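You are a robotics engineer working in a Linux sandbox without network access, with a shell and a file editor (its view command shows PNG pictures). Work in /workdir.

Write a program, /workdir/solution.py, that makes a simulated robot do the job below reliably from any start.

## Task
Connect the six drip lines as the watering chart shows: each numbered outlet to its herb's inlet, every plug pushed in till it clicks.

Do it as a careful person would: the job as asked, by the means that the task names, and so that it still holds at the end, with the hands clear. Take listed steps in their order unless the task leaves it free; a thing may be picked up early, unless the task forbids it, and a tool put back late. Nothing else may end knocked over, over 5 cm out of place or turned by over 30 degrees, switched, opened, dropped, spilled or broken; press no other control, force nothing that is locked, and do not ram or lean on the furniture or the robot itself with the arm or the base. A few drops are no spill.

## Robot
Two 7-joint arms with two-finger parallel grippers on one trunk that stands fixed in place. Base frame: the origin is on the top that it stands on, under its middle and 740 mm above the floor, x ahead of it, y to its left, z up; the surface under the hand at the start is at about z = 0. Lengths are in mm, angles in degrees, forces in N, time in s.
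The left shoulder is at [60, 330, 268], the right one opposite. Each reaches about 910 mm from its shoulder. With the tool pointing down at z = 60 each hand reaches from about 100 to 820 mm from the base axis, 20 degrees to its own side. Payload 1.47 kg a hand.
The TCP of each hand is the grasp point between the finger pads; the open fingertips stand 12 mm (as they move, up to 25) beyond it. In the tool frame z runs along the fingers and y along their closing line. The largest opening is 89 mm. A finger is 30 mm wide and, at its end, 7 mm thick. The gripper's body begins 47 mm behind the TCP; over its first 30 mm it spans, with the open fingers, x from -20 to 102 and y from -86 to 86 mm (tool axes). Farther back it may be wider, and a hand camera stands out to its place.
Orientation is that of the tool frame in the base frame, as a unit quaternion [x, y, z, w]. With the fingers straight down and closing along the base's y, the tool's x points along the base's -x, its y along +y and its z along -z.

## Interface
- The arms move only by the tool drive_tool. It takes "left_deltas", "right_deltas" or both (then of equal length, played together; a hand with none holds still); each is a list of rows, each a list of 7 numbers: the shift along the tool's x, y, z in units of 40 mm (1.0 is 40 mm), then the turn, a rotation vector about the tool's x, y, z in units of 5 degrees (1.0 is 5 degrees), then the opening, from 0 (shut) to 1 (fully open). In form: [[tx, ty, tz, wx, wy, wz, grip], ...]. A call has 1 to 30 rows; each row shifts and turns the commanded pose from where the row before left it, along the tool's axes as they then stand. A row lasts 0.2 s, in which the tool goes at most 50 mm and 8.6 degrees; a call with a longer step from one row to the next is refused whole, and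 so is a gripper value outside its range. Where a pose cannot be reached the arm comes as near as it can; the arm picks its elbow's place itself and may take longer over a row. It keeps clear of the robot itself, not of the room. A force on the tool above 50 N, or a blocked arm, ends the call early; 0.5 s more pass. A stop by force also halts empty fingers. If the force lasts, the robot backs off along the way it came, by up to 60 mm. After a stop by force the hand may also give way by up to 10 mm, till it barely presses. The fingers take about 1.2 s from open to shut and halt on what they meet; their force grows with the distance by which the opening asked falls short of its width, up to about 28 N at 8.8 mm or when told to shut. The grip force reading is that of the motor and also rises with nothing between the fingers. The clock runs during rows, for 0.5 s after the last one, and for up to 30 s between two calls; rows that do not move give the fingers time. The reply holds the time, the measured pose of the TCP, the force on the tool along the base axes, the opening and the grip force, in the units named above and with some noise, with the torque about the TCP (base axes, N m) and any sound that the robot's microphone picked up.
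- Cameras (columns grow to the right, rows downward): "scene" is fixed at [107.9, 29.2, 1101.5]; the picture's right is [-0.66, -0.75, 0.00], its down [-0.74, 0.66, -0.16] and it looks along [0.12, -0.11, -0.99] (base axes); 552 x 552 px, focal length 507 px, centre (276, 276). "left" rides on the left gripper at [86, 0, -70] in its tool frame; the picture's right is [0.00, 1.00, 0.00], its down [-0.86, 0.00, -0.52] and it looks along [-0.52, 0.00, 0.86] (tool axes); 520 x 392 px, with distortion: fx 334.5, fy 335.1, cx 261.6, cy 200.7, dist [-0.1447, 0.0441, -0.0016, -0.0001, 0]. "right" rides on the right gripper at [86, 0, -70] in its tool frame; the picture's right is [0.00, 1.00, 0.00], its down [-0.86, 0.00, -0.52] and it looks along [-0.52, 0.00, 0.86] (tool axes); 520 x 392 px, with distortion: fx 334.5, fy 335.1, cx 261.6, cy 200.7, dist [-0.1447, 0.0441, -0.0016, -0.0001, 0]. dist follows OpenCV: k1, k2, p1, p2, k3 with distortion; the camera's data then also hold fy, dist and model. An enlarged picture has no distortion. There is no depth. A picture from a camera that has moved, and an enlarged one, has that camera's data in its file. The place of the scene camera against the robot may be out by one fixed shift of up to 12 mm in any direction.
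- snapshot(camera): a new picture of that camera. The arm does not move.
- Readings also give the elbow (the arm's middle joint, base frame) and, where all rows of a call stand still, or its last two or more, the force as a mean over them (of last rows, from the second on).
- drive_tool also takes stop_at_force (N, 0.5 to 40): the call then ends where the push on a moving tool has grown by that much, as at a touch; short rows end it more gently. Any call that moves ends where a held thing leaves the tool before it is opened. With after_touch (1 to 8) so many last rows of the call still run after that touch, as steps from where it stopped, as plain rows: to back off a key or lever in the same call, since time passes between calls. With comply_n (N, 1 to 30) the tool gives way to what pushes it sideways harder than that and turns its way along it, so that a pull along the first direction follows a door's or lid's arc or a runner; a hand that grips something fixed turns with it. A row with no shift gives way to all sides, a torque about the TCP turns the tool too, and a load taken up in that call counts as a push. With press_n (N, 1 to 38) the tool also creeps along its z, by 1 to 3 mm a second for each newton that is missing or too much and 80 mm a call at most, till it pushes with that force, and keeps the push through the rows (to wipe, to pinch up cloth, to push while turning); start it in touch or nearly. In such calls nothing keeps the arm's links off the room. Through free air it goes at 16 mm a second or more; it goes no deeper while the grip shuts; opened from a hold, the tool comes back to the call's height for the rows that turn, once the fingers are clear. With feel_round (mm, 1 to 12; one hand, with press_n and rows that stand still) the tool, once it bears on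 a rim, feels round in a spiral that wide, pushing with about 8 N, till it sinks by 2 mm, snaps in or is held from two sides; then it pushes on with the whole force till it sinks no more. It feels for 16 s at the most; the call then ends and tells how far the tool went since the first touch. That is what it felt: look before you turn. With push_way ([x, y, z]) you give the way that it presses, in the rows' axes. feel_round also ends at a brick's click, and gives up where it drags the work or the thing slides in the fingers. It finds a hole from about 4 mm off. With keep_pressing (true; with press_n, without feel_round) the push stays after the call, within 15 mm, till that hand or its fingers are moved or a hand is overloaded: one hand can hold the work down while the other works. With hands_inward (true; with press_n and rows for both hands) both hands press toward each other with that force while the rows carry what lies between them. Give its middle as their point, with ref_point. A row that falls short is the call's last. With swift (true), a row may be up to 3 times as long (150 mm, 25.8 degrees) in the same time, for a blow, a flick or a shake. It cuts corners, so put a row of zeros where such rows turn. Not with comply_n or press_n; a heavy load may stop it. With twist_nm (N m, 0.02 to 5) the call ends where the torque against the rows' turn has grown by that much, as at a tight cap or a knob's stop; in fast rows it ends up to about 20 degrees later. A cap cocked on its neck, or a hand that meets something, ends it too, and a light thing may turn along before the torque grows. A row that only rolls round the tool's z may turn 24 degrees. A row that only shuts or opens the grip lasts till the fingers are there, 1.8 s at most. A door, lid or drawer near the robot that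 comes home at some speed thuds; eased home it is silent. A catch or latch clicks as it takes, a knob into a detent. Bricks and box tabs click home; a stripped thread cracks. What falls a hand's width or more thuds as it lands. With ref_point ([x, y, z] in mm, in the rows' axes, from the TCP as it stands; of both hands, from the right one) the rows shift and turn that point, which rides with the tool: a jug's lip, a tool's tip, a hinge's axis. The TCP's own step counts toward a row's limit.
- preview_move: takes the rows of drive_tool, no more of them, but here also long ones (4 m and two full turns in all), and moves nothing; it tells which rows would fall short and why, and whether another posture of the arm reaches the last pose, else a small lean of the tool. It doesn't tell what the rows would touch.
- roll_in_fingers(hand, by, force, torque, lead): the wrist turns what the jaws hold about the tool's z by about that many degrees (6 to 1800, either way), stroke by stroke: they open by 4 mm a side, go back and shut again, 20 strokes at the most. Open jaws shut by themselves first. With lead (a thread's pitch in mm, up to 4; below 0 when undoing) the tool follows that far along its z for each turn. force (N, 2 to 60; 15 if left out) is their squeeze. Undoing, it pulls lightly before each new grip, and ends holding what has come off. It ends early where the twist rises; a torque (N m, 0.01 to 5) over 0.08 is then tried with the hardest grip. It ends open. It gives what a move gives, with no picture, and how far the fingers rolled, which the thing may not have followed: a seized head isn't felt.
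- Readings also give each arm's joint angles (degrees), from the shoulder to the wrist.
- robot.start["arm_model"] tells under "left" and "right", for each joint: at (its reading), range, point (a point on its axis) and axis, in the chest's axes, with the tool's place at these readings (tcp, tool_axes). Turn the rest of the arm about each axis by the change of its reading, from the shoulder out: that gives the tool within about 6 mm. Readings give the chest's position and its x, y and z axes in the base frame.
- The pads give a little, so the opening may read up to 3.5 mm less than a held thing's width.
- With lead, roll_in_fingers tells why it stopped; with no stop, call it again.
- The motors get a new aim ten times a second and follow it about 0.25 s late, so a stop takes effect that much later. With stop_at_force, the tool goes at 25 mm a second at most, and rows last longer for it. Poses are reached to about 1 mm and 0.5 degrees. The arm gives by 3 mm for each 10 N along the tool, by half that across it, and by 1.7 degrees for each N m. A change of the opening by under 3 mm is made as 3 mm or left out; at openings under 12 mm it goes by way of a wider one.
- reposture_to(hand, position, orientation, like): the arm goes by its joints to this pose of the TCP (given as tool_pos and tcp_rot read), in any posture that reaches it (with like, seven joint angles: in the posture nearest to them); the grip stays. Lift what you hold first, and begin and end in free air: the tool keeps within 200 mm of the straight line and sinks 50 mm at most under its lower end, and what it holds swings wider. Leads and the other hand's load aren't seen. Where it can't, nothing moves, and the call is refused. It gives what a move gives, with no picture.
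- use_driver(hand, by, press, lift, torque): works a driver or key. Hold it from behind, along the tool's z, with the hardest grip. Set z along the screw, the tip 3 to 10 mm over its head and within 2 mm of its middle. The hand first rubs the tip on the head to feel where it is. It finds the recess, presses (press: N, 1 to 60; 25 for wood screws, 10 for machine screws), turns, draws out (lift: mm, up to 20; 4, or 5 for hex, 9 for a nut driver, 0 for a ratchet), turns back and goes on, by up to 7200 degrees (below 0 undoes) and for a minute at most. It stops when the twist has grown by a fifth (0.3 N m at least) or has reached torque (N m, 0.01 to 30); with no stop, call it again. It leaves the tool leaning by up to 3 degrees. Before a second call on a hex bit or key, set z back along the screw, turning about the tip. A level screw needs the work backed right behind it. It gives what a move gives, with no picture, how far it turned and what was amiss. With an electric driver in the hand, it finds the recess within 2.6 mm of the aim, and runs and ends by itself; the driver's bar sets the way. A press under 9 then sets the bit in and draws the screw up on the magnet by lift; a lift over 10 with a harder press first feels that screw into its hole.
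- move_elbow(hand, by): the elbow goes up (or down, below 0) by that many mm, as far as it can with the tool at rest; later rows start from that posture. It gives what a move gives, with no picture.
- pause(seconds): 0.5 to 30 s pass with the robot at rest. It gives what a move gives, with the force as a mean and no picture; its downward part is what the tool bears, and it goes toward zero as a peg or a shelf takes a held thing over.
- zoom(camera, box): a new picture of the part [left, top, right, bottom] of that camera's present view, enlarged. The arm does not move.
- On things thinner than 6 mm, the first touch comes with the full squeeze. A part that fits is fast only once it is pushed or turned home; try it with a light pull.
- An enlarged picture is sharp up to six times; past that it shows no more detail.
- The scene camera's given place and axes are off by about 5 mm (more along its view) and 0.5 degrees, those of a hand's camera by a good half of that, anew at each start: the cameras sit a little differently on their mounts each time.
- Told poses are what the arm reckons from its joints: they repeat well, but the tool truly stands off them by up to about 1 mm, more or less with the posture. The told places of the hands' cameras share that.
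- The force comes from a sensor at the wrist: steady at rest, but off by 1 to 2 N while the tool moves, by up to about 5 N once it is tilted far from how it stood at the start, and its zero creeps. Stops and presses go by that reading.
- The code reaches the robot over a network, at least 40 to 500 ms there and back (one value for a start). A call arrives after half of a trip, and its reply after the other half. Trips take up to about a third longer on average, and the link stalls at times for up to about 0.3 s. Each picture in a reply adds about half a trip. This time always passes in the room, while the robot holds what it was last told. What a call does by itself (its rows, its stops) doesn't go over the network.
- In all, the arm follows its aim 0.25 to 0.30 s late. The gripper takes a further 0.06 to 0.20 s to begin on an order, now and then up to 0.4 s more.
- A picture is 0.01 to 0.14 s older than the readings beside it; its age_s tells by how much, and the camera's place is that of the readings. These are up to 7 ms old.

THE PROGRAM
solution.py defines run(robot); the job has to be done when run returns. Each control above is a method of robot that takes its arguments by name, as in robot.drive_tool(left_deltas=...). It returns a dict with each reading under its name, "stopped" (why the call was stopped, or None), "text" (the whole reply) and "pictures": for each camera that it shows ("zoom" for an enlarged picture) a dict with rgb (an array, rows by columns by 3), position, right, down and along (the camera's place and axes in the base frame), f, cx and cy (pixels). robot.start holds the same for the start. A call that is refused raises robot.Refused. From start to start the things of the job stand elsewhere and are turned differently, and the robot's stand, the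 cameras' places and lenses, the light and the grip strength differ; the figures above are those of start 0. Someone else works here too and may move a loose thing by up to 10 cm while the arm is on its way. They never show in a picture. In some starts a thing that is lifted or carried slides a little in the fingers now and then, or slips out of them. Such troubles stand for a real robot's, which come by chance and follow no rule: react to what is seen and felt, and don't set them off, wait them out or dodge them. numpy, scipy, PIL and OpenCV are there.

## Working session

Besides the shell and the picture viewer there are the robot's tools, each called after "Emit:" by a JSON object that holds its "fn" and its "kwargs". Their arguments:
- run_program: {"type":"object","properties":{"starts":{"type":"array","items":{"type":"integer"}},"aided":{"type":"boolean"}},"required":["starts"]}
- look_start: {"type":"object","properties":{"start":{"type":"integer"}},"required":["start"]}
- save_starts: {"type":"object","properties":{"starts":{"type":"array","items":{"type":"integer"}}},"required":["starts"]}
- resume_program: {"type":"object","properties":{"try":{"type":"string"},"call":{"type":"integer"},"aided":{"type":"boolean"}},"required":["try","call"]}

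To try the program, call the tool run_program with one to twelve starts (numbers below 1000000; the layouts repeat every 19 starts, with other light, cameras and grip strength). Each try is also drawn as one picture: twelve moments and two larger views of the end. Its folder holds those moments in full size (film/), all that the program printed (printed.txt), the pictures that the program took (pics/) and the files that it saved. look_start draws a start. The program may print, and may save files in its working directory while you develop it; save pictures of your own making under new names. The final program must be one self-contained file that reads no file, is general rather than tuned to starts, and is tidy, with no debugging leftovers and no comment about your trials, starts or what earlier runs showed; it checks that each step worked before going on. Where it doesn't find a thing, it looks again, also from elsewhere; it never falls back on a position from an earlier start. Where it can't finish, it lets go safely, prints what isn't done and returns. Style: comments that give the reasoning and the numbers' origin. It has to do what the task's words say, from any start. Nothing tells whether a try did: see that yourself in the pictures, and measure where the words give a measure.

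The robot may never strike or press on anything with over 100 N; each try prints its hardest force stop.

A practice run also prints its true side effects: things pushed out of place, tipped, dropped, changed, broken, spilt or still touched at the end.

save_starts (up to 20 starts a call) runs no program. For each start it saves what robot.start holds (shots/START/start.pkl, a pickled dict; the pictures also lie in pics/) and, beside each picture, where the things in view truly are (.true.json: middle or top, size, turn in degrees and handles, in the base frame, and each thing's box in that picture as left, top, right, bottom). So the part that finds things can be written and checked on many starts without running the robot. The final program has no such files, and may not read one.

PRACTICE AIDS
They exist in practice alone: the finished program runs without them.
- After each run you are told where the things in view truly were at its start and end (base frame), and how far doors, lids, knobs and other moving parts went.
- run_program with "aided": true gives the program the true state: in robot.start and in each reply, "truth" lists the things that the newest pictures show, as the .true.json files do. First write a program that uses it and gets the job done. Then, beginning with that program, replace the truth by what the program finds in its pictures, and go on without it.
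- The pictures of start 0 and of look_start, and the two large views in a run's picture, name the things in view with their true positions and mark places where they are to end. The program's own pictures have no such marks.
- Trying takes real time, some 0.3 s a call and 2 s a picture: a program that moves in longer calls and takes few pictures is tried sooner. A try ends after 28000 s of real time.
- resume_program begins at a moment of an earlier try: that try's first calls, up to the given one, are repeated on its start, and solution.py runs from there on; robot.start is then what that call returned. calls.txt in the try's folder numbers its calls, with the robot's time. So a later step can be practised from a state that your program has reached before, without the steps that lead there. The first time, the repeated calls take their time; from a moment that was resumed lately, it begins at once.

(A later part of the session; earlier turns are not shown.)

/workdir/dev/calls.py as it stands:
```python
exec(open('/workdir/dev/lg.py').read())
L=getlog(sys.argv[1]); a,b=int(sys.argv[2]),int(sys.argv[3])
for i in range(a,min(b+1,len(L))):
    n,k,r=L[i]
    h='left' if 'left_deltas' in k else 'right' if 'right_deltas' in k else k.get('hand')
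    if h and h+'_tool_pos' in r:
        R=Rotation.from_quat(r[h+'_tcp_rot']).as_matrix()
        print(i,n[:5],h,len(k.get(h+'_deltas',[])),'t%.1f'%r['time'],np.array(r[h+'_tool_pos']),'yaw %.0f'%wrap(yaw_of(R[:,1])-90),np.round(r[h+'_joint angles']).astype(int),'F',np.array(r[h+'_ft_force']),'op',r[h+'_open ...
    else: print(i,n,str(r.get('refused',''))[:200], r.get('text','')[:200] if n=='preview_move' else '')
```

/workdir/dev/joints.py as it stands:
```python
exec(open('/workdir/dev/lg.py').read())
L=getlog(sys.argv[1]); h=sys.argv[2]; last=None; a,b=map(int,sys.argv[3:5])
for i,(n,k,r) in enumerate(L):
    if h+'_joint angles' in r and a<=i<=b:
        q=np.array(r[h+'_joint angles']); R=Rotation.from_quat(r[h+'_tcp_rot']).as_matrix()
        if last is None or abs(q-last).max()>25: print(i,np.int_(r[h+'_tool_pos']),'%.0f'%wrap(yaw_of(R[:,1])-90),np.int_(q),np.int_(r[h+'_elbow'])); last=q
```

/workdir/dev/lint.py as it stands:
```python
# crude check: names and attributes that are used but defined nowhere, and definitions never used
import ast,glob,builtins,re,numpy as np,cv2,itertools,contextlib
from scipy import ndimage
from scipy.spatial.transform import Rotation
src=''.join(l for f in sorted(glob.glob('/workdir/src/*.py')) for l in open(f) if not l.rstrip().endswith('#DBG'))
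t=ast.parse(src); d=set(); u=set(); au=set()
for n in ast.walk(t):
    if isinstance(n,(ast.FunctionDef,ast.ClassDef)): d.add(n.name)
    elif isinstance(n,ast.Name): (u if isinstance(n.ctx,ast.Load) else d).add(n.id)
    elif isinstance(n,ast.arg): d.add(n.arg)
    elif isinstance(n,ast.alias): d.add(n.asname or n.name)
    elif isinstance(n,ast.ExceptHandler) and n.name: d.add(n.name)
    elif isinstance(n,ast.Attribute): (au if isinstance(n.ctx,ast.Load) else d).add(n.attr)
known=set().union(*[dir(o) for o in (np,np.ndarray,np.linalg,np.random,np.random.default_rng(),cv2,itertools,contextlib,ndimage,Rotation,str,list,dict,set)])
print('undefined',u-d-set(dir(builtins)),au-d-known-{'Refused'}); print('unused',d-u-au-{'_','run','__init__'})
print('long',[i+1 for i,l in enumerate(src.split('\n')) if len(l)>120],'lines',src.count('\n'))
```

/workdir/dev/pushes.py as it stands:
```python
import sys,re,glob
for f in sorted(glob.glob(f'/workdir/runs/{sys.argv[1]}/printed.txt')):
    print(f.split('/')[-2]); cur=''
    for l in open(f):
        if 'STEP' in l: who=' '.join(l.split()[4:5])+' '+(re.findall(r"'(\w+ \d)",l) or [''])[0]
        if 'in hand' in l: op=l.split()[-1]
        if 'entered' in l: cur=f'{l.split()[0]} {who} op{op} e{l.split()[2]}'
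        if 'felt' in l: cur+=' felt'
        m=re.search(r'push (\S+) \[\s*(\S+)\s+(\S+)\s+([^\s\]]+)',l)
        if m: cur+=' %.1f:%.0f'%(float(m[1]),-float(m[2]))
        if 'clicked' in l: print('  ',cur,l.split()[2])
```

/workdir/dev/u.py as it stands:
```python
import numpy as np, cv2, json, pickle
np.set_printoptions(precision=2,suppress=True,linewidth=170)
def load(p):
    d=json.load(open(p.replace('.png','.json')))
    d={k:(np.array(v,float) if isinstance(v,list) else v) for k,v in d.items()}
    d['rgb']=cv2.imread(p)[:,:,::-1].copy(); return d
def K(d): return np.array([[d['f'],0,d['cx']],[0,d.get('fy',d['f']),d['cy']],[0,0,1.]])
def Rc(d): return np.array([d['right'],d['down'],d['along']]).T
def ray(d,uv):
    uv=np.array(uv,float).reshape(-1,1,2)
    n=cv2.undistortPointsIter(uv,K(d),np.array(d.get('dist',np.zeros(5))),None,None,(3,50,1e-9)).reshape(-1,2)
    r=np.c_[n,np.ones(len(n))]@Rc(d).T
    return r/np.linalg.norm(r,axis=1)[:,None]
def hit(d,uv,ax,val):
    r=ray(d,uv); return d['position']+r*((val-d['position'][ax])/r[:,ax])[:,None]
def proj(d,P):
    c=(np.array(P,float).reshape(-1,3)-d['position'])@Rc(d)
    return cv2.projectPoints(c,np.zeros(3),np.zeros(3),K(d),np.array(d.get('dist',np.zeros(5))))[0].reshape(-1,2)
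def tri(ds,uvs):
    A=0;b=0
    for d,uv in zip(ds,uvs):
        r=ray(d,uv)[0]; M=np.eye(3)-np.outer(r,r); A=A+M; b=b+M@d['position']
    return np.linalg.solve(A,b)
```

```bash
cd /workdir && cat src/h_job.py dev/rec.py dev/build.sh dev/ed.py
```

```text
# --------------------------------------------------------------- the whole job

@dataclass
class Step:
    cost: float
    plug: Plug
    socket: Socket = None          # None: the plug first has to be pulled to where it can be taken
    hand: Hand = None
    folded: bool = False


class Job:
    def __init__(self, robot):
        self.link = Link(robot)
        self.hands = {1: Hand(self.link, "left"), -1: Hand(self.link, "right")}
        self.sockets = []
        self.middle = None         # of the outlets
        self.plans = {}            # the newest plan of each side
        self.loose = {1: [], -1: []}
        self.failed = []           # steps that went wrong

    def use(self, side):
        """A hand to work with. One arm works at a time; the other waits off to its side."""
        other = self.hands[-side]
        other.travel(other.parking)
        return self.hands[side]

    def side_of(self, point):
        return 1 if point[1] > self.middle[1] else -1

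    # ---- looking

    def survey(self, stagger):
        """Find the sockets along the whole front, and read from the chart which belong together."""
        views = []
        for side in (-1, 1):
            hand = self.use(side)
            hand.asked, hand.mount_error = FULL_OPENING, np.zeros(3)
            own = []
            # 155 mm apart, so that each socket is in two pictures at least. The outer
            # views turn outward with the arm, which spares the last joint.
            for y in (535, 380, 225, 70):
                aim = np.array([440 + stagger, side * (y - stagger), 230])
                yaw = side * max(side * yaw_of(aim - hand.foot) + 5, 0)
                hand.travel(hand.pose_for_eye(aim - 200 * heading(yaw), attitude(yaw, 22)))
                own.append((hand.snapshot(), hand.axes))
            hand.mount_error = mount_error(hand.camera, [view for view, _ in own])
            print('mount', hand.mount_error)  #DBG
            for view, axes in own:
                view.eye += axes @ hand.mount_error
                views.append(view)
        sockets = make_sockets(find_rings(views), views)
        if not any(socket.is_outlet for socket in sockets):
            raise Setback("no outlets were found")
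        self.middle = np.mean([socket.centre for socket in sockets if socket.is_outlet], 0)
        # The chart stands on the back of the outlets' box.
        hand.travel(hand.pose_for_eye(self.middle + [-250, stagger, 330], attitude(0, 40)))
        pair_sockets(sockets, read_chart(hand.snapshot(), self.middle + [95, 0, 55]), views)
        self.sockets = sockets
        for s in sockets: print(s.name, s.centre, '%.1f' % yaw_of(s.axis), s.partner.name)  #DBG

    def look_over(self, side, again=False):
        """Find the loose plugs on one side of the outlets. Looking again, from elsewhere, adds to them."""
        hand = self.use(side)
        hand.asked = FULL_OPENING
        # The camera looks straight down between the open fingers, and is clear of its own arm.
        centre = at_height(self.middle + [-160, side * 280, 0], LYING)
        eye = centre + ([-50, -side * 90, 440] if again else [10, 0, 480])
        hand.travel(hand.pose_for_eye(eye, attitude(90 * side, -22 if again else -31, -7 * side * again)))
        corners = np.array([[i, j, 0] for i in (160, -160) for j in (150, -150)])
        views = [hand.zoom(centre + [0, y, 0] + corners) for y in (-145, 145)]
        plan = self.plans[side] = Plan(views, centre - [190, 310, 0], centre + [190, 310, 0], LYING)
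        found = [plug for colour in COLOURS for plug in plan.plugs(colour) if self.is_loose(plug, plan)]
        if again:
            found += [old for old in self.loose[side] if not any(old.is_near(plug, 15) for plug in found)]
        self.loose[side] = found
        print('loose', side, ' '.join('%s(%d,%d|%d %.2f %.2f)' % (p.colour[0], p.centre[0], p.centre[1], p.yaw, p.clarity, plan.crowding(p)) for p in self.loose[side]))  #DBG
        PLANS.append((len(self.link.robot.log) - 1, side, plan.corner, cv2.imencode('.jpg', np.uint8(np.clip(plan.rgb * plan.seen[..., None], 0, 255)))[1]))  #DBG

    def is_loose(self, plug, plan):
        """Not a plug that sits in its socket, nor a part of the robot's white feet."""
        return (not any(s.colour == plug.colour and np.linalg.norm(plan.view.onto(s.seat, plan.z) - plug.centre) < 15
                        for s in self.sockets)
                and all(np.linalg.norm(plug.centre - hand.foot) > 75 for hand in self.hands.values())
                and plug.centre[0] < self.middle[0] - 3)

    def inspect(self):
        """Look at every plug that was put in, and strike off those that are not home any more."""
        for i in range(0, len(self.sockets), 3):
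            group = [socket for socket in self.sockets[i:i + 3] if socket.colour]
            if group:
                seats = np.array([socket.seat for socket in group])
                hand = self.use(self.side_of(seats[0]))
                hand.asked = FULL_OPENING
                hand.fold(False)
                hand.travel(hand.pose_for_eye(seats.mean(0) + [-140, 0, 175], attitude(0, TILT)))
                view = hand.zoom(seats, 35)
                for socket in group:
                    if not is_seated(socket, view):
                        socket.colour = None

    # ---- choosing

    def sockets_for(self, plug):
        """The sockets that this plug may go to, each with a cost that sets the order of the work.

        A line that is carried back over one that lies on it hooks round it and
        may not reach. So all first ends go to outlets, beginning with the line
        next to the rig, and then the second ends to inlets, from the middle out.
        The lines lie staggered: the ends that stick out go first, which bares
        the others. A left end takes the left socket of its pair, so that no
        line has to be turned round.
        """
        used = [socket for socket in self.sockets if socket.colour == plug.colour]
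        if used:
            return [(100 + abs(s.partner.centre[1] - self.middle[1]) / 3, s.partner)
                    for s in used if not s.partner.colour]
        side, outer = self.side_of(plug.centre), True
        others = [other for other in self.loose[1] + self.loose[-1]
                  if other.colour == plug.colour and not other.is_near(plug, 30)]
        if others:
            other = max(others, key=lambda p: p.clarity)
            side = np.sign(plug.centre[1] - other.centre[1])
            outer = side == self.side_of((plug.centre + other.centre) / 2)
        order = (self.middle[0] - plug.centre[0]) / 3 + 45 * (not outer)
        return [(order + 30 * (not s.is_outlet) - side * (s.centre[1] - self.middle[1]) / 50, s)
                for s in self.sockets
                if not s.colour and not s.partner.colour and side * (s.centre[1] - s.partner.centre[1]) > 0]

    def steps_for(self, plug, plan):
        failed = [step for step in self.failed if step.plug.is_near(plug, 12)]
        cost = (12 * (plan.crowding(plug) > CROWDED) + 300 * max(0.75 - plug.clarity, 0) + 8 * len(failed)
                + 3 * sum(step.plug.colour == plug.colour for step in self.failed))
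        grip = grip_pose(plug.centre, plug.yaw)
        for order, socket in self.sockets_for(plug):
            yield Step(cost + order + 20, plug)
            if not is_clear(grip, self.middle):
                continue
            for hand, folded in itertools.product(self.hands.values(), (False, True)):
                # A folded wrist stands 130 mm out beyond the hand, where the tallest plant may be.
                if folded and plug.centre[0] > self.middle[0] - 130:
                    continue
                effort = hand.effort([grip, grip_pose(socket.seat, yaw_of(socket.axis))], folded)
                again = sum(step.hand is hand and step.folded == folded for step in failed)
                yield Step(cost + order + effort / 10 + 5 * again + 9 * len(failed), plug, socket, hand, folded)

    def best_step(self):
        return min((step for side, plan in self.plans.items() for plug in self.loose[side]
                    for step in self.steps_for(plug, plan)), key=lambda step: step.cost, default=None)

    def choose(self):
        """The best next step, by a fresh look at its side, and by more looks while a plug is missing."""
        step = self.best_step()
        first = self.side_of(step.plug.centre) if step else 1
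        fresh = []
        for side, again in ((first, False), (-first, False), (-first, True), (first, True)):
            self.look_over(side, again)
            fresh += self.loose[side]
            step = self.best_step()
            known = [socket.colour for socket in self.sockets]
            known += [plug.colour for plug in self.loose[1] + self.loose[-1] if plug.clarity > 0.7]
            if step and step.plug in fresh and all(known.count(colour) >= 2 for colour in COLOURS):
                break
        return step

    def free_spot(self, plug, yaw, pulled=None):
        """The nearest place in easy reach where the plug would lie with room round it."""
        plan = self.plans[self.side_of(plug.centre)]
        spots = plan.points[::4, ::4][plan.seen[::4, ::4]]
        x, y, _ = (spots - self.middle).T
        spots = spots[(x > -225) & (x < -90) & (np.abs(y) < 520)]
        shifts = (spots - plug.centre) * [1, 1, 0]
        others = plan.others(plug.colour)
        cost = (np.linalg.norm(shifts, axis=1) / 100 + 10 * (np.linalg.norm(shifts, axis=1) < 20)
                + 30 * plan.share(others, spots, heading(yaw), np.arange(-36, 29, 4), np.arange(-24, 25, 4)))
        if pulled is not None:
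            cost += 2 * np.maximum(0.7 - unit(shifts) @ pulled, 0)
        for spot in spots[np.argsort(cost)]:
            if is_clear(grip_pose(spot + 15 * heading(0), yaw), self.middle):
                return spot
        raise Setback("there is no free place on the mat")

    # ---- doing

    def pull_free(self, plug):
        """Take the line as near to its plug as the fingers fit, and bring the plug to a free place."""
        plan = self.plans[self.side_of(plug.centre)]

        def pinch(place, way):
            return at_height(place, MAT + FINGER_REACH), attitude(yaw_of(way))

        for place, way in plan.holds_on_line(plug.colour, plug.centre, 36, 200):
            efforts = [(hand.effort([pinch(place, way)], folded), hand.side, folded)
                       for hand in self.hands.values() for folded in (False, True)
                       if not (folded and place[0] > self.middle[0] - 130)]
            effort, side, folded = min(efforts)
            if effort < np.inf and is_clear(pinch(place + 5 * heading(0), way), self.middle):
                break
        else:
            raise Setback(f"the fingers fit nowhere round the {plug.colour} line")
        hand = self.use(side)
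        hand.asked = LINE_OPENING
        hand.fold(folded)
        hand.travel(look_pose(hand, place, yaw_of(way)))
        close = Plan([hand.zoom(place, 55)], place - 60, place + 60, MAT + LINE_RADIUS)
        holds = close.holds_on_line(plug.colour, place, 0, 30)
        if not holds:
            raise Setback(f"the fingers do not fit round the {plug.colour} line")
        place, way = holds[0][0], holds[0][1] * np.sign(holds[0][1] @ way)
        reach_down(hand, pinch(place, way), 3.5)
        hand.set_opening(LINE_RADIUS)
        print('pinched', place, hand.position, hand.opening)  #DBG
        if not 1.3 * LINE_RADIUS < hand.opening < 2.5 * LINE_RADIUS:
            raise Setback(f"the {plug.colour} line is not in the fingers")
        # A short end is stiff and goes where the hand goes; a long one can only be pulled.
        length = np.linalg.norm(place - plug.centre)
        shift = at_height(self.free_spot(plug, plug.yaw, -way if length > 65 else None) - plug.centre, 0)
        # The plug is first drawn out backward from under whatever lies across it.
        ahead = np.arange(0, min(length, 65) + BODY_HALF + NOSE)
        covered = ahead[plan.at(plan.others(plug.colour), plug.tip - ahead[::-1, None] * plug.axis) > 0.5]
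        drawn = hand.position - way * (covered.max() + 12 if len(covered) else 0), hand.axes
        print('shift', shift, 'length %.0f' % length, 'drawn', drawn[0] - hand.position)  #DBG
        goal = hand.position + shift, hand.axes
        hand.drive(raised(hand.pose, 8), raised(drawn, 8), raised(drawn, 35), raised(goal, 35), raised(goal, 4),
                   step=10, stop_at_force=5)
        let_go(hand, LINE_OPENING)

    def connect(self, step):
        hand, socket = self.use(step.hand.side), step.socket
        hand.asked = GRIP_OPENING
        hand.fold(step.folded)
        hand.travel(look_pose(hand, step.plug.centre, step.plug.yaw))
        plug, plan = examine(hand, step.plug)
        print('close', plug.centre, 'yaw %.1f pitch %.1f roll %.1f clarity %.2f crowding %.2f' % (plug.yaw, plug.pitch, plug.roll, plug.clarity, plan.crowding(plug)))  #DBG
        if plan.crowding(plug) > CROWDED or not is_clear(grip_pose(plug.centre, plug.yaw), self.middle):
            return self.pull_free(plug)
        # The plug is turned on its way to a place before the socket where the hand has room.
        staging = at_height(socket.seat - 70 * socket.axis, CARRY), yaw_of(socket.axis)
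        # Close to an arm's foot the hand has to lean away from it.
        for lean in np.sign(plug.axis[1]) * np.array([0, 3, 6]):
            grip = grip_pose(plug.centre, plug.yaw, 0, lean)
            if hand.reaches(grip, raised(grip, CARRY), grip_pose(*staging), grip_pose(socket.centre, staging[1])):
                break
        else:
            raise Setback(f"the {hand.name} arm cannot bring the {plug.colour} plug to its socket")
        hold = pick(hand, plug, plan.view, lean)
        if not hold:
            return self.pull_free(plug)
        try:
            out = (plug.centre[1] - self.middle[1]) * np.sign(plug.axis[1])
            if not socket.partner.colour and abs(plug.axis[1]) > 0.9 and out > 150:
                hold.carry(raised(hand.pose, 19))
                hold.carry(hold.pose_for(hold.plug.centre - [0, (out - 105) * np.sign(plug.axis[1]), 0], plug.yaw))
            # A line that is plugged in at its other end must not be tugged: 5 N may pull a plug out.
            guard = {"stop_at_force": 4} if socket.partner.colour else {}
            hold.carry(raised(hand.pose, CARRY - hold.plug.centre[2]))
            hold.carry(*hand.sweep(hand.pose, hold.pose_for(*staging)), **guard)
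            if not any(hold.insert(socket) for _ in range(3)):
                raise Setback(f"the {plug.colour} plug did not click into {socket.name}")
        except Setback:
            self.lay_down(hold)
            raise
        socket.colour = plug.colour
        let_go(hand)
        if not is_seated(socket, hand.zoom(socket.seat, 30)):
            socket.colour = None
            raise Setback(f"the {plug.colour} plug did not stay in {socket.name}")

    def lay_down(self, hold):
        """Put a plug back on the mat, so that it can be taken afresh."""
        hold.check()
        plug, hand = hold.plug, hold.hand
        pose = hold.pose_for(self.free_spot(plug, plug.yaw), plug.yaw)
        hand.drive(raised(pose, 35), step=10, stop_at_force=5)
        hand.drive((at_height(hand.position, pose[0][2]), hand.axes), step=4, stop_at_force=3)

    def recover(self):
        """After a setback: hands open and up, whatever they were doing."""
        for hand in self.hands.values():
            if hand.position[2] < 110:
                let_go(hand, max(hand.opening + 5, GRIP_OPENING) if hand.asked < 10 else hand.asked)

    def work(self):
        for hand in self.hands.values():
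            # The hands may start above the plants: up first, then back.
            x, y, z = hand.position
            hand.move((np.array([x, y, max(z, 300)]), hand.axes),
                      (np.array([min(x, hand.foot[0] + LANE + 40), y, 320]), hand.axes))
        for stagger in (0, 25, -25):
            try:
                self.survey(stagger)
                break
            except Setback as setback:
                print(f"Looking again: {setback}.")
        for _ in range(4 * len(self.sockets)):
            step = None
            try:
                if all(socket.colour for socket in self.sockets) or "pop" in self.link.sounds:
                    self.link.sounds = ""
                    self.inspect()
                    if all(socket.colour for socket in self.sockets):
                        return
                step = self.choose()
                if not step:
                    return
                print('STEP t=%.0f' % self.link.state['time'], '%.1f' % step.cost, step.plug.colour, step.plug.centre, step.socket and (step.socket.name, step.hand.name, step.folded))  #DBG
                if step.socket:
                    self.connect(step)
                else:
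                    self.pull_free(step.plug)
            except Setback as setback:
                print(f"Trying again: {setback}.")
                self.failed += [step] if step else []
                self.recover()
                self.n = getattr(self, 'n', 0) + 1  #DBG
                if self.n > MAXFAIL: return  #DBG


def run(robot):
    job = Job(robot)
    try:
        job.work()
        for hand in job.hands.values():
            hand.travel(hand.parking)
    except Setback as setback:
        print(f"Stopped: {setback}.")
    empty = [socket.name for socket in job.sockets if not socket.colour]
    if not job.sockets:
        print("Not done: the sockets or the chart could not be made out, so no line is connected.")
    elif empty:
        print(f"Not done: no plug is in {', '.join(empty)}.")
    else:
        print("All six lines are connected as the chart shows.")


# ---- development recorder
import pickle as _pk, traceback as _tb
_run = run
class _Rec:
    def __init__(s, r):
        s.r = r; s.start = r.start; s.Refused = r.Refused; s.log = [('start', {}, s._pack(r.start))]
    def _pack(s, rep):
        rep = dict(rep)
        rep['pictures'] = {k: dict(v, rgb=cv2.imencode('.png', np.asarray(v['rgb'], np.uint8))[1]) for k, v in rep.get('pictures', {}).items()}
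        return rep
    def __getattr__(s, name):
        def f(**k):
            try: rep = getattr(s.r, name)(**k)
            except s.r.Refused as e:
                s.log.append((name, k, {'refused': str(e)})); raise
            s.log.append((name, k, s._pack(rep))); s.last = rep
            return rep
        return f
def run(robot):
    r = _Rec(robot)
    import builtins
    globals()['print'] = lambda *a: builtins.print(f'[{len(r.log)-1}]', *a)
    np.set_printoptions(precision=1, suppress=True, linewidth=200)
    try: _run(r)
    except Exception: _tb.print_exc(); print(_tb.format_exc())
    finally:
        _pk.dump(r.log, open('log.pkl', 'wb'))
        _pk.dump(PLANS, open('plans.pkl', 'wb'))
        builtins.print(' ' * 2600)
PLANS = []
MAXFAIL = 5
cd /workdir && cat src/*.py dev/rec.py > solution.py && python3 dev/lint.py
def sub(f,*pairs):
    p='/workdir/src/'+f; s=open(p).read()
    for a,b in zip(pairs[::2],pairs[1::2]):
        if isinstance(a,tuple): a=s[s.index(a[0]):s.index(a[1],s.index(a[0]))]
        assert s.count(a)==1,(s.count(a),a)
        s=s.replace(a,b)
    open(p,'w').write(s)
```

```bash
cd /workdir && grep -v "   push" runs/016_start0/printed.txt | cut -c1-230 | head -120
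```

```text
[14] mount [ 1.3 -0.1  2.8]
[23] mount [ 0.7 -1.9 -1.7]
[23] ring strengths [0.3700000047683716, 0.3700000047683716, 0.3700000047683716, 0.36000001430511475, 0.36000001430511475, 0.3499999940395355, 0.15000000596046448, 0.15000000596046448, 0.14000000059604645, 0.12999999523162842, 0.1
[25] likeness [0.98, 0.98, 0.96, 0.98, 0.97, 0.93] next [0.4, 0.58, 0.55, 0.15, 0.78, 0.66] [0 1 2 3 4 5]
[25] likeness [0.97, 0.94, 0.97, 0.9, 0.93, 0.98] next [0.06, 0.17, 0.47, 0.14, 0.15, 0.54] [1 3 0 5 2 4]
[25] inlet 1 from the left [438.6 230.8  41.2] 0.1 outlet 3 from the left
[25] inlet 2 from the left [439.  130.8  41.1] 0.1 outlet 1 from the left
[25] inlet 3 from the left [438.9  30.8  40.7] 0.1 outlet 5 from the left
[25] outlet 1 from the left [439.3 -69.4  40.6] 0.2 inlet 2 from the left
[25] outlet 2 from the left [ 439.6 -105.4   40.5] 0.2 inlet 4 from the left
[25] outlet 3 from the left [ 439.6 -141.6   40.4] 0.2 inlet 1 from the left
[25] outlet 4 from the left [ 439.4 -177.7   40.9] 0.2 inlet 6 from the left
[25] outlet 5 from the left [ 439.9 -213.9   40.9] 0.2 inlet 3 from the left
[25] outlet 6 from the left [ 439.9 -250.    40.9] 0.2 inlet 5 from the left
[25] inlet 4 from the left [ 439.9 -350.4   40.7] -0.4 outlet 2 from the left
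[25] inlet 5 from the left [ 438.7 -450.    42.4] -0.4 outlet 6 from the left
[25] inlet 6 from the left [ 438.4 -549.7   42. ] -0.4 outlet 4 from the left
[28] loose 1 r(250,105|96 0.74 0.75) o(328,109|88 0.99 0.20) y(271,108|88 0.98 0.92) g(288,170|88 0.99 0.00) b(211,198|88 0.99 0.00) w(345,193|88 0.98 0.00)
[32] loose -1 r(224,-505|-87 0.99 0.00) o(342,-503|-87 0.99 0.00) y(278,-502|-87 0.99 0.00) g(236,-435|-104 0.97 0.65) b(213,-411|-80 0.99 0.47) w(351,-418|-87 0.88 0.59)
[32] STEP t=61 30.9 white [345. 193.   9.] ('outlet 2 from the left', 'left', False)
[35] close [345.1 192.9   9.5] yaw 90.5 pitch 0.2 roll 0.5 clarity 4.08 crowding 0.00
[38] pick [345.4 193.2   8.8] yaw 91.2 pitch -0.0 roll -0.3 clarity 3.43 lean 0 [ 22.8  -5.5   8.9 153.7 -12.8  37.8 -47.2]
[41] short 0.5 [-0.1  0.2  1.3] [ 0.  -0.2  0.1]
[42] shut 15.6 [0.4 0.2 3.7] None
[48] in hand [-1.7 -0.4  1.3] tip [-1.7 -1.2  1.1] yaw -1.9 pitch -0.3 roll 11.0 clarity 3.37 opening 15.1
[48] ring [-1.1 -0.2  1.8] clarity 2.36 [  27.5   27.2   29.4  114.9  -34.    39.7 -100.4]
[50] entered 1.6 [ 1.6 -0.6 -0.3] [-0.5  0.3 -0.2] True
[51] felt 7.6 [ 7.6 -0.6 -1.4] [-0.9  0.3  0.3] stopped in row 2 (left hand): it sank and bears again, or is held from two sides; the commanded pose is now the measured one
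[59] heard snap
[62] clicked True depth 12.8 [12.8 -0.3  0.1] [-5.5 -1.5 -0.9]
[65] seated? outlet 2 from the left white [-0.4  0.4  0.6] clarity 4.54
[69] loose -1 r(224,-505|-87 0.98 0.00) o(340,-505|-87 0.99 0.33) y(277,-502|-87 0.99 0.00) g(236,-435|-104 0.97 0.65) b(213,-411|-80 0.99 0.47) w(351,-479|-87 0.91 0.74)
[69] STEP t=120 44.4 orange [ 340. -505.    9.] ('outlet 5 from the left', 'right', False)
[71] close [ 340.1 -506.     9.2] yaw -90.2 pitch 0.2 roll 0.3 clarity 3.31 crowding 0.35
[76] short 3.9 [ 0.5 -0.2  4. ] [-0.3  0.1  0.5]
[77] pinched [ 339. -368.    5.] [ 339.5 -368.2   31. ] 1.9
[77] Trying again: the orange line is not in the fingers.
[83] loose 1 r(251,105|96 0.79 0.80) o(328,106|88 0.99 0.00) y(271,108|88 0.98 0.93) g(288,170|88 0.99 0.00) b(212,198|88 0.99 0.00)
[83] STEP t=144 51.3 green [288. 170.   9.] ('outlet 4 from the left', 'right', False)
[87] Trying again: the right arm fell short.
[91] loose -1 r(224,-505|-87 0.98 0.00) o(339,-506|-87 0.98 0.32) y(278,-502|-87 0.99 0.00) g(236,-435|-104 0.97 0.64) b(213,-412|-80 0.99 0.48) w(352,-479|-87 0.95 0.89)
[91] STEP t=165 53.1 yellow [ 278. -502.    9.] ('outlet 5 from the left', 'right', False)
[93] close [ 278.  -503.5    9.9] yaw -86.8 pitch 0.5 roll 0.1 clarity 3.77 crowding 0.00
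[96] pick [ 277.7 -503.5    9.8] yaw -86.9 pitch 0.2 roll -0.4 clarity 3.60 lean 0 [ 37.  -81.5 -77.6 165.9 -85.5  88.3 -69.4]
[99] short -0.1 [0.7 0.9 0.7] [ 0.2 -0.3  0. ]
[100] shut 14.9 [2.6 0.6 4.4] None
[106] in hand [-0.   0.2  0.1] tip [-0.   0.8  0.2] yaw 1.4 pitch 0.2 roll -23.0 clarity 2.89 opening 14.9
[106] ring [-1.4 -0.7  2.4] clarity 2.24 [ 101.7  -80.1  -83.3  153.9  -89.5   81.7 -103.1]
[108] entered 3.5 [ 3.5  0.8 -0.3] [-2.  -0.9 -0.2] False
[115] heard snap
[116] clicked True depth 14.2 [14.2  0.1 -0.6] [-3.1  2.9 -4. ]
[119] seated? outlet 5 from the left yellow [ 0.4 -1.   1.4] clarity 3.81
[122] loose -1 r(224,-505|-87 0.98 0.00) o(339,-506|-87 0.99 0.33) g(236,-435|-104 0.98 0.66) b(213,-412|-80 0.99 0.45) w(352,-479|-87 0.90 0.89)
[122] STEP t=208 71.2 orange [ 339. -506.    9.] ('outlet 3 from the left', 'right', False)
[124] close [ 339.5 -506.9    9.4] yaw -90.4 pitch 0.9 roll -0.0 clarity 3.46 crowding 0.38
[129] short 0.8 [-0.8  0.6  1.5] [ 0.3 -0.2 -0.1]
[130] pinched [ 339. -379.    5.] [ 338.3 -378.5   28.6] 4.8
[130] shift [-21.5  20.9   0. ] length 128 drawn [0. 0. 0.]
[136] loose -1 r(224,-505|-87 0.98 0.00) o(308,-485|-87 0.98 0.45) g(236,-435|-104 0.97 0.64) b(213,-411|-80 0.99 0.45) w(328,-470|-120 0.96 0.05)
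[136] STEP t=236 59.6 orange [ 308. -485.    9.] ('outlet 3 from the left', 'right', False)
[138] close [ 306.9 -486.4    9.5] yaw -92.1 pitch 0.4 roll 0.2 clarity 3.57 crowding 0.51
[143] short 1.3 [-0.2  0.   2.4] [ 0.1 -0.1 -0.3]
[144] pinched [ 308. -453.    5.] [ 307.8 -453.    29.3] 7.7
[144] Trying again: the orange line is not in the fingers.
[150] loose 1 r(252,105|88 0.84 0.93) o(320,124|88 0.99 0.00) y(248,307|96 0.96 0.00) g(289,171|96 0.96 0.00) b(212,198|88 0.99 0.00)
[150] STEP t=258 71.1 green [289. 171.   9.] ('outlet 4 from the left', 'left', False)
[152] close [289.7 171.5   8.2] yaw 91.4 pitch 0.7 roll -27.7 clarity 2.45 crowding 0.00
[155] pick [290.9 170.9   9.7] yaw 91.9 pitch -0.2 roll 18.4 clarity 2.70 lean 0 [-13.7 -20.2  59.2 159.6  16.4  39.2 -59.1]
[158] short -0.4 [ 0.8 -0.1  0.5] [-0.1 -0.2  0.1]
[159] shut 14.4 [-0.1  0.   0.9] None
[165] in hand [-0.1  0.3  0.2] tip [-0.1 -0.2  0.1] yaw -1.0 pitch -0.2 roll 28.3 clarity 2.28 opening 13.9
[165] ring [-0.9  0.3  1.9] clarity 2.57 [ -94.5  -38.2  149.9  100.    13.9   41.7 -128.6]
[167] entered 3.6 [ 3.6 -0.7 -0.7] [-1.2  0.6  0.5] True
[174] heard snap
[175] clicked True depth 12.2 [12.2 -0.4 -0.2] [-5.9 -1.5 -1.8]
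[178] seated? outlet 4 from the left green [-0.6 -0.   1.3] clarity 3.16
[182] loose -1 r(220,-506|-96 0.99 0.00) o(303,-485|-87 0.99 0.19) g(262,-509|-80 0.99 0.00) b(213,-411|-80 0.99 0.47) w(327,-476|-127 0.91 0.02)
[182] STEP t=303 74.0 red [ 220. -506.    9.] ('outlet 3 from the left', 'right', True)
[185] folded right [ 30.4 -19.2 -52.9 116.  164.6 -76.4  72.7]
[187] close [ 221.3 -506.9    9.4] yaw -94.0 pitch 0.5 roll -0.1 clarity 3.23 crowding 0.00
[190] pick [ 220.9 -507.     8.9] yaw -93.8 pitch 0.3 roll -0.8 clarity 3.00 lean 0 [ 21.9  -4.9 -49.1 153.6 152.3 -28.7  91.1]
[193] short 0.5 [-1.   0.5  0.5] [-0.1 -0.4 -0.4]
[194] shut 15.6 [-3.   0.2  7.8] None
[200] in hand [-4.9 -0.8  3.8] tip [-5.  -1.7  1.7] yaw -2.1 pitch -4.8 roll 11.8 clarity 1.99 opening 15.1
[202] in hand [ 1.7  0.1 -1.6] tip [ 1.6 -0.  -0.1] yaw -0.3 pitch 3.6 roll 12.5 clarity 2.23 opening 15.1
[202] ring [-0.9 -0.3  1.3] clarity 2.31 [ 41.1  16.   -2.2 127.  160.7 -26.8  55.3]
[204] entered 0.3 [ 0.3 -0.1  0.4] [-0.5 -0.6  0. ] True
[205] felt 5.6 [ 5.6 -0.4  3.6] [-1.3 -0.2  1.1] stopped in row 2 (right hand): it sank and bears again, or is held from two sides; the commanded pose is now the measured one
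[210] heard snap
[211] clicked True depth 10.5 [10.5 -0.7  3.6] [-3.6  0.4 -2. ]
[214] seated? outlet 3 from the left red [0.  0.7 1.8] clarity 3.30
[218] loose 1 r(239,281|104 0.79 0.81) o(322,106|112 0.99 0.00) y(250,310|96 0.97 0.35) b(212,198|88 0.98 0.00)
[218] STEP t=365 78.1 blue [212. 198.   9.] ('outlet 6 from the left', 'right', True)
[222] Trying again: the right arm fell short.
[224] Trying again: the right arm fell short.
[226] Trying again: the right arm fell short.
[227] Not done: no plug is in inlet 1 from the left, inlet 2 from the left, inlet 3 from the left, outlet 1 from the left, outlet 6 from the left, inlet 4 from the left, inlet 5 from the left, inlet 6 from the left.
                                                                                                                                                                                                                                      
```

```bash
cd /workdir && python3 dev/pushes.py 'runs/016*'; cat dev/plans.py dev/kin.py dev/inhand.py; nproc; free -g
```

```text
# dev/plans.py RUN cols [scale] [from to]: the overview plans of a run, upright
import pickle,sys,glob,cv2,numpy as np
P=pickle.load(open(glob.glob(f'/workdir/runs/{sys.argv[1]}')[0]+'/plans.pkl','rb')); cols=int(sys.argv[2]); S=float(sys.argv[3]) if len(sys.argv)>3 else .5
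a,b=map(int,sys.argv[4:6]) if len(sys.argv)>4 else (0,9999)
ims=[]
for i,side,c,j in P:
    if a<=i<=b:
        im=np.ascontiguousarray(np.transpose(cv2.imdecode(j,1),(1,0,2))[::-1,::-1,::-1][:380,:620]); im=cv2.resize(im,None,fx=S,fy=S,interpolation=cv2.INTER_AREA)
        cv2.putText(im,f'{i}',(3,im.shape[0]-5),0,0.5,(255,0,255),1); ims.append(im)
while len(ims)%cols: ims.append(ims[0]*0)
cv2.imwrite('/workdir/pics/a.png',np.vstack([np.hstack(ims[i:i+cols]) for i in range(0,len(ims),cols)]))
from u import *
from base0 import *
class Arm:
    def __init__(s,m,chest):
        s.q0=np.array(m['at']); s.lo,s.hi=np.array(m['range']).T
        s.pt=np.array(m['point'])+chest; s.ax=np.array(m['axis']); s.ax/=np.linalg.norm(s.ax,axis=1)[:,None]
        s.tcp=np.array(m['tcp'])+chest; s.R=np.array(m['tool_axes']).T
    def fk(s,q):
        R=np.eye(3); t=np.zeros(3); P=[];A=[]
        Rs=Rot.from_rotvec(s.ax*np.radians(q-s.q0)[:,None]).as_matrix()
        for i in range(7):
            P.append(R@s.pt[i]+t); A.append(R@s.ax[i])
            t=t+R@(s.pt[i]-Rs[i]@s.pt[i]); R=R@Rs[i]
        return R@s.tcp+t,R@s.R,np.array(P),np.array(A)
    def ik(s,p,R,q,fix=None,lim=False):
        q=np.array(q,float)
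        for it in range(100):
            pp,RR,P,A=s.fk(q)
            e=np.r_[(p-pp)/200,Rot.from_matrix(R@RR.T).as_rotvec()]
            if np.linalg.norm(e)<1e-4: return q
            J=np.r_[np.cross(A,pp-P).T/200,A.T]
            if fix is not None: J[:,fix]=0
            d=J.T@np.linalg.solve(J@J.T+1e-4*np.eye(6),e)
            q+=np.degrees(d*min(1,0.2/np.abs(d).max()))
        return None
if __name__=='__main__':
    d=pickle.load(open('../shots/1/start.pkl','rb'))
    a=Arm(d['arm_model']['left'],np.array(d['chest position']))
    print(a.fk(np.zeros(7)))
    print(Arm(d['arm_model']['right'],np.array(d['chest position'])).fk(np.zeros(7)))
    for p,yaw,tilt in [([205,312,27],90,10),([205,312,27],90,0),([220,399,27],90,10),([265,305,27],90,10),([420,548,60],0,10)]:
        print(p,yaw,tilt)
        al=-np.degrees(np.arctan2(p[1]-330,p[0]-60))
        q00=a.ik(np.array(p),ori(yaw,tilt),[al,-13,0,150,0,50,yaw+al-180],2)
        for sg in (-1,1):
            q=q00.copy()
            for q3 in range(0,91,5):
                q[2]=sg*q3; q=a.ik(np.array(p),ori(yaw,tilt),q,2)
                if q is None: break
                if q3%20==0: print('   ',q.round(),a.fk(q)[2][3].round())
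exec(open('/workdir/dev/lg.py').read())
import re
def cases(pat):
    for d in sorted(glob.glob('/workdir/runs/'+pat)):
        L=getlog(d.split('/')[-1])
        for l in open(d+'/printed.txt'):
            if 'STEP' in l: col=l.split()[4]
            if 'in hand' in l:
                i=int(l[1:l.index(']')]); h=L[i][1]['camera']; s=state_before(L,i)
                p=np.array(s[h+'_tool_pos']); R=Rotation.from_quat(s[h+'_tcp_rot']).as_matrix()
                m=[np.array(re.findall(r'-?\d+\.\d*',x.split('mount')[1]),float) for x in open(d+'/printed.txt') if 'mount' in x][h=='left']
                v=View(pic(L[i]),R@m)
                local = (GRIP_BACK * heading(0) - GRIP_UP * UP) @ attitude(0, TILT)
                yield d.split('/')[-1],i,v,Plug(col,p+R@local,R@(heading(0)@attitude(0,TILT))),s[h+'_opening']
2
               total        used        free      shared  buff/cache   available
Mem:               3           0           3           0           0           3
Swap:              0           0           0
```

```bash
cd /workdir && cat dev/pushes.py; python3 dev/pushes.py '016*'; grep -v "   push" runs/016_start6/printed.txt | cut -c1-200 | sed -n 18,140p
```

```text
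import sys,re,glob
for f in sorted(glob.glob(f'/workdir/runs/{sys.argv[1]}/printed.txt')):
    print(f.split('/')[-2]); cur=''
    for l in open(f):
        if 'STEP' in l: who=' '.join(l.split()[4:5])+' '+(re.findall(r"'(\w+ \d)",l) or [''])[0]
        if 'in hand' in l: op=l.split()[-1]
        if 'entered' in l: cur=f'{l.split()[0]} {who} op{op} e{l.split()[2]}'
        if 'felt' in l: cur+=' felt'
        m=re.search(r'push (\S+) \[\s*(\S+)\s+(\S+)\s+([^\s\]]+)',l)
        if m: cur+=' %.1f:%.0f'%(float(m[1]),-float(m[2]))
        if 'clicked' in l: print('  ',cur,l.split()[2])
016_start0
   [50] white outlet 2 op15.1 e1.6 felt 7.6:1 7.8:5 7.8:10 7.8:14 8.1:17 8.4:20 8.5:22 8.5:25 12.6:22 True
   [108] yellow outlet 5 op14.9 e3.5 3.5:2 4.9:5 5.4:7 7.8:7 8.5:12 9.0:14 9.7:18 14.2:15 True
   [167] green outlet 4 op13.9 e3.6 3.6:-0 4.3:2 6.0:4 7.1:4 8.0:7 8.7:10 9.4:11 12.2:10 True
   [204] red outlet 3 op15.1 e0.3 felt 5.6:-1 5.4:4 5.5:8 5.7:13 6.5:14 10.3:14 True
016_start6
   [51] white outlet 2 op15.6 e-2.5 felt 3.7:-0 3.9:7 3.9:9 4.3:13 4.6:16 5.4:20 5.4:25 5.7:27 9.0:25 9.5:28 15.4:26 False
   [94] orange outlet 5 op15.2 e3.5 3.5:2 4.7:4 6.9:4 8.1:7 9.3:10 11.3:11 12.9:11 True
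   [124] white outlet 3 op14.5 e1.1 felt 6.6:-0 6.3:5 6.3:9 6.4:11 6.9:15 7.3:17 7.8:20 11.9:17 True
   [180] yellow outlet 1 op15.2 e3.2 3.2:1 3.4:3 5.0:4 7.7:6 8.3:8 8.9:11 9.9:12 12.5:12 True
   [235] blue outlet 2 op14.7 e3.1 3.1:0 3.5:3 5.4:4 7.7:6 8.9:9 9.5:11 12.4:10 13.7:14 True
[27] loose 1 r(204,310|88 0.99 0.00) o(321,299|88 0.98 0.39) y(278,292|88 1.00 0.00) g(305,371|88 0.99 0.00) b(235,397|88 0.99 0.00) w(356,367|88 0.95 0.00)
[31] loose -1 r(204,-301|-87 0.99 0.00) o(339,-312|-87 0.99 0.00) y(252,-318|-96 0.97 0.00) g(296,-240|-87 0.97 0.00) b(220,-214|-87 0.98 0.41) w(359,-245|-87 0.96 0.00)
[31] STEP t=55 27.3 white [356. 367.   9.] ('outlet 2 from the left', 'left', False)
[34] close [357.  368.1   9.9] yaw 90.5 pitch -0.0 roll -0.0 clarity 4.05 crowding 0.00
[37] pick [356.9 368.3   9.2] yaw 90.4 pitch -0.1 roll 0.2 clarity 3.91 lean 0 [ 74.7 -52.1 -78.  156.9 -70.3  67.8 -38. ]
[40] short 0.3 [ 0.1 -0.4  1.2] [ 0.  -0.2 -0.3]
[41] shut 15.6 [0.4 0.7 4. ] None
[47] in hand [-4.  -0.1  3. ] tip [-4.  -0.7  2.5] yaw -1.3 pitch -1.0 roll 8.5 clarity 3.15 opening 15.6
[49] in hand [-0.4 -0.3 -0.2] tip [-0.4 -0.5 -0.1] yaw -0.3 pitch 0.2 roll 8.5 clarity 3.14 opening 15.6
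[49] ring [-1.7  1.   1.7] clarity 2.07 [129.6 -56.3 -90.5 142.1 -80.4  63.5 -88.4]
[51] entered -2.5 [-2.5 -0.5 -0.9] [ 0.  -0.2 -0.3] True
[52] felt 3.7 [ 3.7 -0.2 -0.2] [ 0.1 -0.1 -0.4] stopped in row 2 (left hand): it sank and bears again, or is held from two sides; the commanded pose is now the measured one
[64] clicked False depth 15.3 [15.3 -0.4  4.5] [-3.8 -2.9 -3.2]
[67] in hand [-4.7 -0.1 -5.2] tip [-4.8 -0.  -6.9] yaw 0.2 pitch -3.9 roll 26.4 clarity 2.92 opening 14.5
[69] in hand [ 0.4  0.  -0.1] tip [ 0.4 -0.   0.3] yaw -0.1 pitch 0.9 roll 23.5 clarity 3.00 opening 14.5
[71] Trying again: the white plug sits badly in the fingers.
[77] loose -1 r(204,-302|-87 0.99 0.00) o(339,-312|-87 0.99 0.00) y(252,-319|-96 0.97 0.00) g(296,-241|-87 0.98 0.00) b(220,-214|-87 0.98 0.41) w(331,-419|-120 0.87 0.00)
[77] STEP t=123 33.0 orange [ 339. -312.    9.] ('outlet 5 from the left', 'right', False)
[79] close [ 340.4 -311.     9.1] yaw -88.7 pitch 0.4 roll -0.3 clarity 3.52 crowding 0.00
[82] pick [ 340.3 -311.     9.1] yaw -88.5 pitch 0.1 roll -0.2 clarity 3.58 lean 0 [ -2.7 -15.9  15.3 165.  -11.1  32.6 -69.8]
[85] short 0.1 [0.1 0.8 1. ] [-0.1 -0.5  0.6]
[86] shut 15.2 [-1.8 -0.3  5.7] None
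[92] in hand [ 0.8 -0.6  0.4] tip [ 0.8 -1.5  0.3] yaw -2.1 pitch -0.0 roll 14.7 clarity 2.47 opening 15.2
[92] ring [-1.2  0.7  0.8] clarity 2.25 [  10.5   12.3   34.   136.6  -29.7   28.9 -110.7]
[94] entered 3.5 [ 3.5 -0.7 -0.8] [-1.5  0.5  0.8] False
[100] heard snap
[101] clicked True depth 12.9 [12.9 -0.3 -0.6] [-3.4  1.2 -2.8]
[104] seated? outlet 5 from the left orange [-1.2  1.6  1.2] clarity 3.34
[107] loose -1 r(204,-301|-87 0.99 0.00) y(252,-319|-96 0.97 0.00) g(297,-229|-80 0.98 0.00) b(219,-214|-96 0.98 0.43) w(341,-424|-120 0.89 0.00)
[107] STEP t=168 36.8 white [ 341. -424.    9.] ('outlet 3 from the left', 'right', False)
[109] close [ 345.2 -423.2    7. ] yaw -115.6 pitch 0.3 roll 0.1 clarity 3.98 crowding 0.00
[112] pick [ 345.1 -423.1    7. ] yaw -115.6 pitch -0.1 roll 0.0 clarity 3.79 lean 0 [-29.  -10.9  18.8 160.5 -11.8  33.2 -64.9]
[115] short 0.0 [ 1.4 -0.2  1. ] [ 0.  -0.2  0.5]
[116] shut 14.5 [ 0.1 -0.9  3.8] None
[122] in hand [-0.3 -0.5  1.7] tip [-0.3  0.2  1.8] yaw 1.6 pitch 0.2 roll -17.9 clarity 2.73 opening 14.5
[122] ring [-0.3  0.4  0.6] clarity 2.03 [  0.7  29.7  53.5 122.5 -49.4  42.9 -92.5]
[124] entered 1.1 [1.1 1.  0.3] [-0.5 -0.1  0.3] True
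[125] felt 6.6 [6.6 0.5 0.2] [-0.3  0.   0.1] stopped in row 2 (right hand): it sank and bears again, or is held from two sides; the commanded pose is now the measured one
[132] heard snap
[135] clicked True depth 11.8 [11.8  0.4  0.4] [-4.8  0.9 -0.7]
[138] seated? outlet 3 from the left white [0.2 1.4 0.3] clarity 4.54
[142] loose 1 r(205,310|88 0.99 0.00) o(328,356|104 0.99 0.00) y(278,292|88 0.99 0.00) g(300,377|96 0.98 0.00) b(235,397|88 0.99 0.00) w(346,192|88 0.95 0.58)
[142] STEP t=230 46.0 green [300. 377.   9.] ('outlet 2 from the left', 'left', False)
[144] close [300.7 378.    9.2] yaw 93.2 pitch 0.3 roll 0.3 clarity 3.02 crowding 0.00
[147] pick [300.6 378.    9.3] yaw 93.2 pitch -0.1 roll 0.4 clarity 3.03 lean 0 [ 65.3 -73.4 -74.8 166.1 -76.9  85.9 -34.3]
[150] short 3.6 [0.2 0.2 4.7] [ 0.2  0.  -0.4]
[156] short 8.1 [ 0.1 -0.1  9. ] [ 0.3  0.  -0.6]
[157] pinched [302. 350.   5.] [302.3 349.9  37.6] 0.0
[157] Trying again: the green line is not in the fingers.
[163] loose -1 r(204,-301|-87 0.98 0.00) y(253,-319|-96 0.97 0.00) g(297,-228|-80 0.98 0.00) b(220,-214|-87 0.98 0.45)
[163] STEP t=261 64.6 yellow [ 253. -319.    9.] ('outlet 1 from the left', 'right', False)
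[165] close [ 254.6 -317.9    8.9] yaw -92.8 pitch 0.2 roll -0.2 clarity 3.78 crowding 0.00
[168] pick [ 254.4 -317.9    8.7] yaw -92.8 pitch 0.4 roll -0.4 clarity 3.42 lean 0 [ 63.1 -60.  -60.7 174.7 -63.4  71.6 -27.6]
[171] short 0.8 [ 0.5 -0.   1.6] [ 0.2 -0.1  0. ]
[172] shut 15.2 [ 0.5 -0.6  4.4] None
[178] in hand [ 0.9 -0.3  0.5] tip [0.9 0.2 0.4] yaw 1.3 pitch -0.1 roll -14.7 clarity 2.93 opening 15.2
[178] ring [-1.   0.3  1. ] clarity 2.09 [  88.4   32.2  -34.3  110.7   14.9   37.6 -132.1]
[180] entered 3.2 [ 3.2  0.6 -0.6] [-0.2 -0.8  0.5] True
[187] heard snap
[188] clicked True depth 12.5 [12.5 -0.6 -0.4] [-4.1  3.3 -3.2]
[191] seated? outlet 1 from the left yellow [-1.   0.2  0.6] clarity 3.83
[195] loose 1 r(204,309|88 0.99 0.11) o(328,356|104 0.99 0.00) y(312,525|80 0.96 0.00) g(301,377|96 0.98 0.03) b(235,397|88 0.99 0.00) w(346,191|88 0.96 0.67)
[195] STEP t=311 65.7 green [301. 377.   9.] ('outlet 2 from the left', 'left', True)
[198] folded left [ 30.  -18.9 -52.5 115.9 164.6 -76.4  72.7]
[200] close [301.9 378.1   9.7] yaw 92.7 pitch 0.5 roll 0.1 clarity 2.98 crowding 0.00
[203] pick [301.9 378.4   8.9] yaw 92.6 pitch -0.1 roll 0.2 clarity 3.10 lean 0 [ 39.2   5.9 -34.9 144.2 167.7 -32.8 107.8]
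[206] short 6.4 [-0.1 -0.   7.4] [ 0.3 -0.2 -0.7]
[212] short 7.1 [-0.3  0.3  8.3] [ 0.3  0.1 -0.5]
[213] pinched [303. 350.   5.] [303.5 349.4  37. ] 0.0
[213] Trying again: the green line is not in the fingers.
[218] loose 1 r(204,310|88 0.99 0.10) o(328,356|104 0.99 0.00) y(312,525|80 0.97 0.00) g(303,377|88 0.98 0.02) b(235,397|88 0.99 0.00) w(346,192|88 0.96 0.69)
[218] STEP t=348 67.6 blue [235. 397.   9.] ('outlet 2 from the left', 'left', True)
[220] close [235.5 398.3   9.2] yaw 88.7 pitch 0.3 roll -0.1 clarity 3.12 crowding 0.00
[223] pick [235.5 398.3   9.2] yaw 88.7 pitch -0.2 roll -0.1 clarity 3.33 lean 0 [ 62.9 -13.8 -52.7 161.5 141.9 -35.3 133.1]
[226] short 0.1 [-0.6  0.5  0.9] [ 0.1 -0.2 -0.7]
[227] shut 16.1 [ 0.5 -0.5  5.3] None
[233] in hand [-0.4  1.  -1.7] tip [-0.4  1.4 -1.6] yaw 0.9 pitch 0.2 roll -16.3 clarity 2.34 opening 14.7
[233] ring [-2.   0.9  1.4] clarity 2.23 [ 34.   22.8   9.6 115.8 162.1 -35.8  56.5]
[235] entered 3.1 [ 3.1  0.5 -0.4] [ 0.  -1.  -1.3] True
[242] heard snap
[243] clicked True depth 13.7 [13.7 -0.1 -0.6] [-2.8 -1.8 -3.3]
[246] seated? outlet 2 from the left blue [-0.6  0.1  0.9] clarity 3.61
[249] loose 1 r(204,310|88 0.99 0.00) o(328,356|104 0.99 0.00) y(309,515|72 0.96 0.00) g(304,377|88 0.98 0.04) w(347,191|88 0.94 0.78)
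[249] STEP t=394 86.3 green [304. 377.   9.] ('outlet 4 from the left', 'right', False)
[253] Trying again: the right arm fell short.
[258] loose 1 r(204,309|88 0.99 0.00) o(328,356|104 0.99 0.00) y(309,515|72 0.96 0.00) g(303,377|88 0.98 0.01) w(347,192|88 0.95 0.78)
[258] STEP t=416 99.0 green [303. 377.   9.] None
[263] short 3.4 [0.3 0.4 4.5] [ 0.3  0.  -0.7]
[264] pinched [305. 349.   5.] [305.4 349.5  31.5] 8.7
[264] Trying again: the green line is not in the fingers.
[270] loose -1 r(204,-301|-87 0.99 0.00) g(297,-228|-80 0.97 0.00) b(226,-428|-87 0.96 0.00)
[270] STEP t=437 101.3 red [ 204. -301.    9.] ('inlet 6 from the left', 'right', True)
[272] Trying again: the right wrist did not turn over.
[273] Not done: no plug is in inlet 1 from the left, inlet 2 from the left, inlet 3 from the left, outlet 4 from the left, outlet 6 from the left, inlet 4 from the left, inlet 5 from the left, inlet 6
                                                                                                                                                                                                        
```

```bash
cd /workdir && python3 dev/joints.py 016_start0 right 214 227; python3 dev/calls.py 016_start0 219 227 | cut -c1-400; python3 -c "
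import pickle;d=pickle.load(open('shots/1/start.pkl','rb'));print(d['arm_model']['left']['range'])"
```

```text
215 [ 279 -500  300] -90 [  0 -11 -31 115 173 -74  60] [  44 -357  563]
220 [299 -12 199] 42 [175 -47 -89 107 130 -77  56] [ 280 -295  465]
223 [ 289 -470  363] -90 [ 64 -36 -78  99 175 -94  80] [  35 -501  510]
219 drive left 12 t368.7 [279.8 501.2 300.1] yaw 90 [-141   69  138  135  -40  103  -80] F [-0.2 -0.2 -0.2] op 88.8  
220 drive right 30 t374.0 [299.2 -12.7 199.7] yaw 42 [176 -48 -90 107 130 -77  57] F [ 0.2 -0.6 -0.5] op 20.9  
221 drive right 3 t374.8 [300.2 -11.5 200.6] yaw 42 [176 -48 -90 107 130 -77  57] F [0.2 0.  0.2] op 20.9  
222 drive right 6 t375.6 [301.2 -10.6 200.6] yaw 42 [175 -48 -90 107 130 -77  57] F [-0.1 -0.6  0. ] op 20.9  
223 drive right 25 t382.4 [ 289.5 -470.4  363.9] yaw -90 [ 64 -37 -78  99 175 -95  81] F [ 0.2  0.3 -0.4] op 88.8  
224 drive right 1 t383.2 [ 289.5 -470.4  363.7] yaw -90 [ 64 -37 -78 100 175 -95  81] F [ 0.4  0.2 -0.6] op 88.8  
225 drive right 4 t384.6 [ 298.6 -476.3  363.9] yaw -90 [ 67 -36 -82  97 175 -95  79] F [ 0.1 -0.4 -0.2] op 88.8  
226 drive right 1 t385.5 [ 298.5 -476.2  363.9] yaw -90 [ 67 -36 -82  97 175 -95  79] F [ 0.1 -0.4 -0.2] op 88.8  
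227 drive right 8 t387.7 [ 279.5 -500.8  300. ] yaw -90 [ 46 -29 -58 118 155 -80  86] F [ 0.2  0.  -0.5] op 88.8  
[[-175.0, 175.0], [-116.0, 118.0], [-175.0, 175.0], [-3.0, 181.0], [-175.0, 175.0], [-95.0, 178.0], [-175.0, 175.0]]
```

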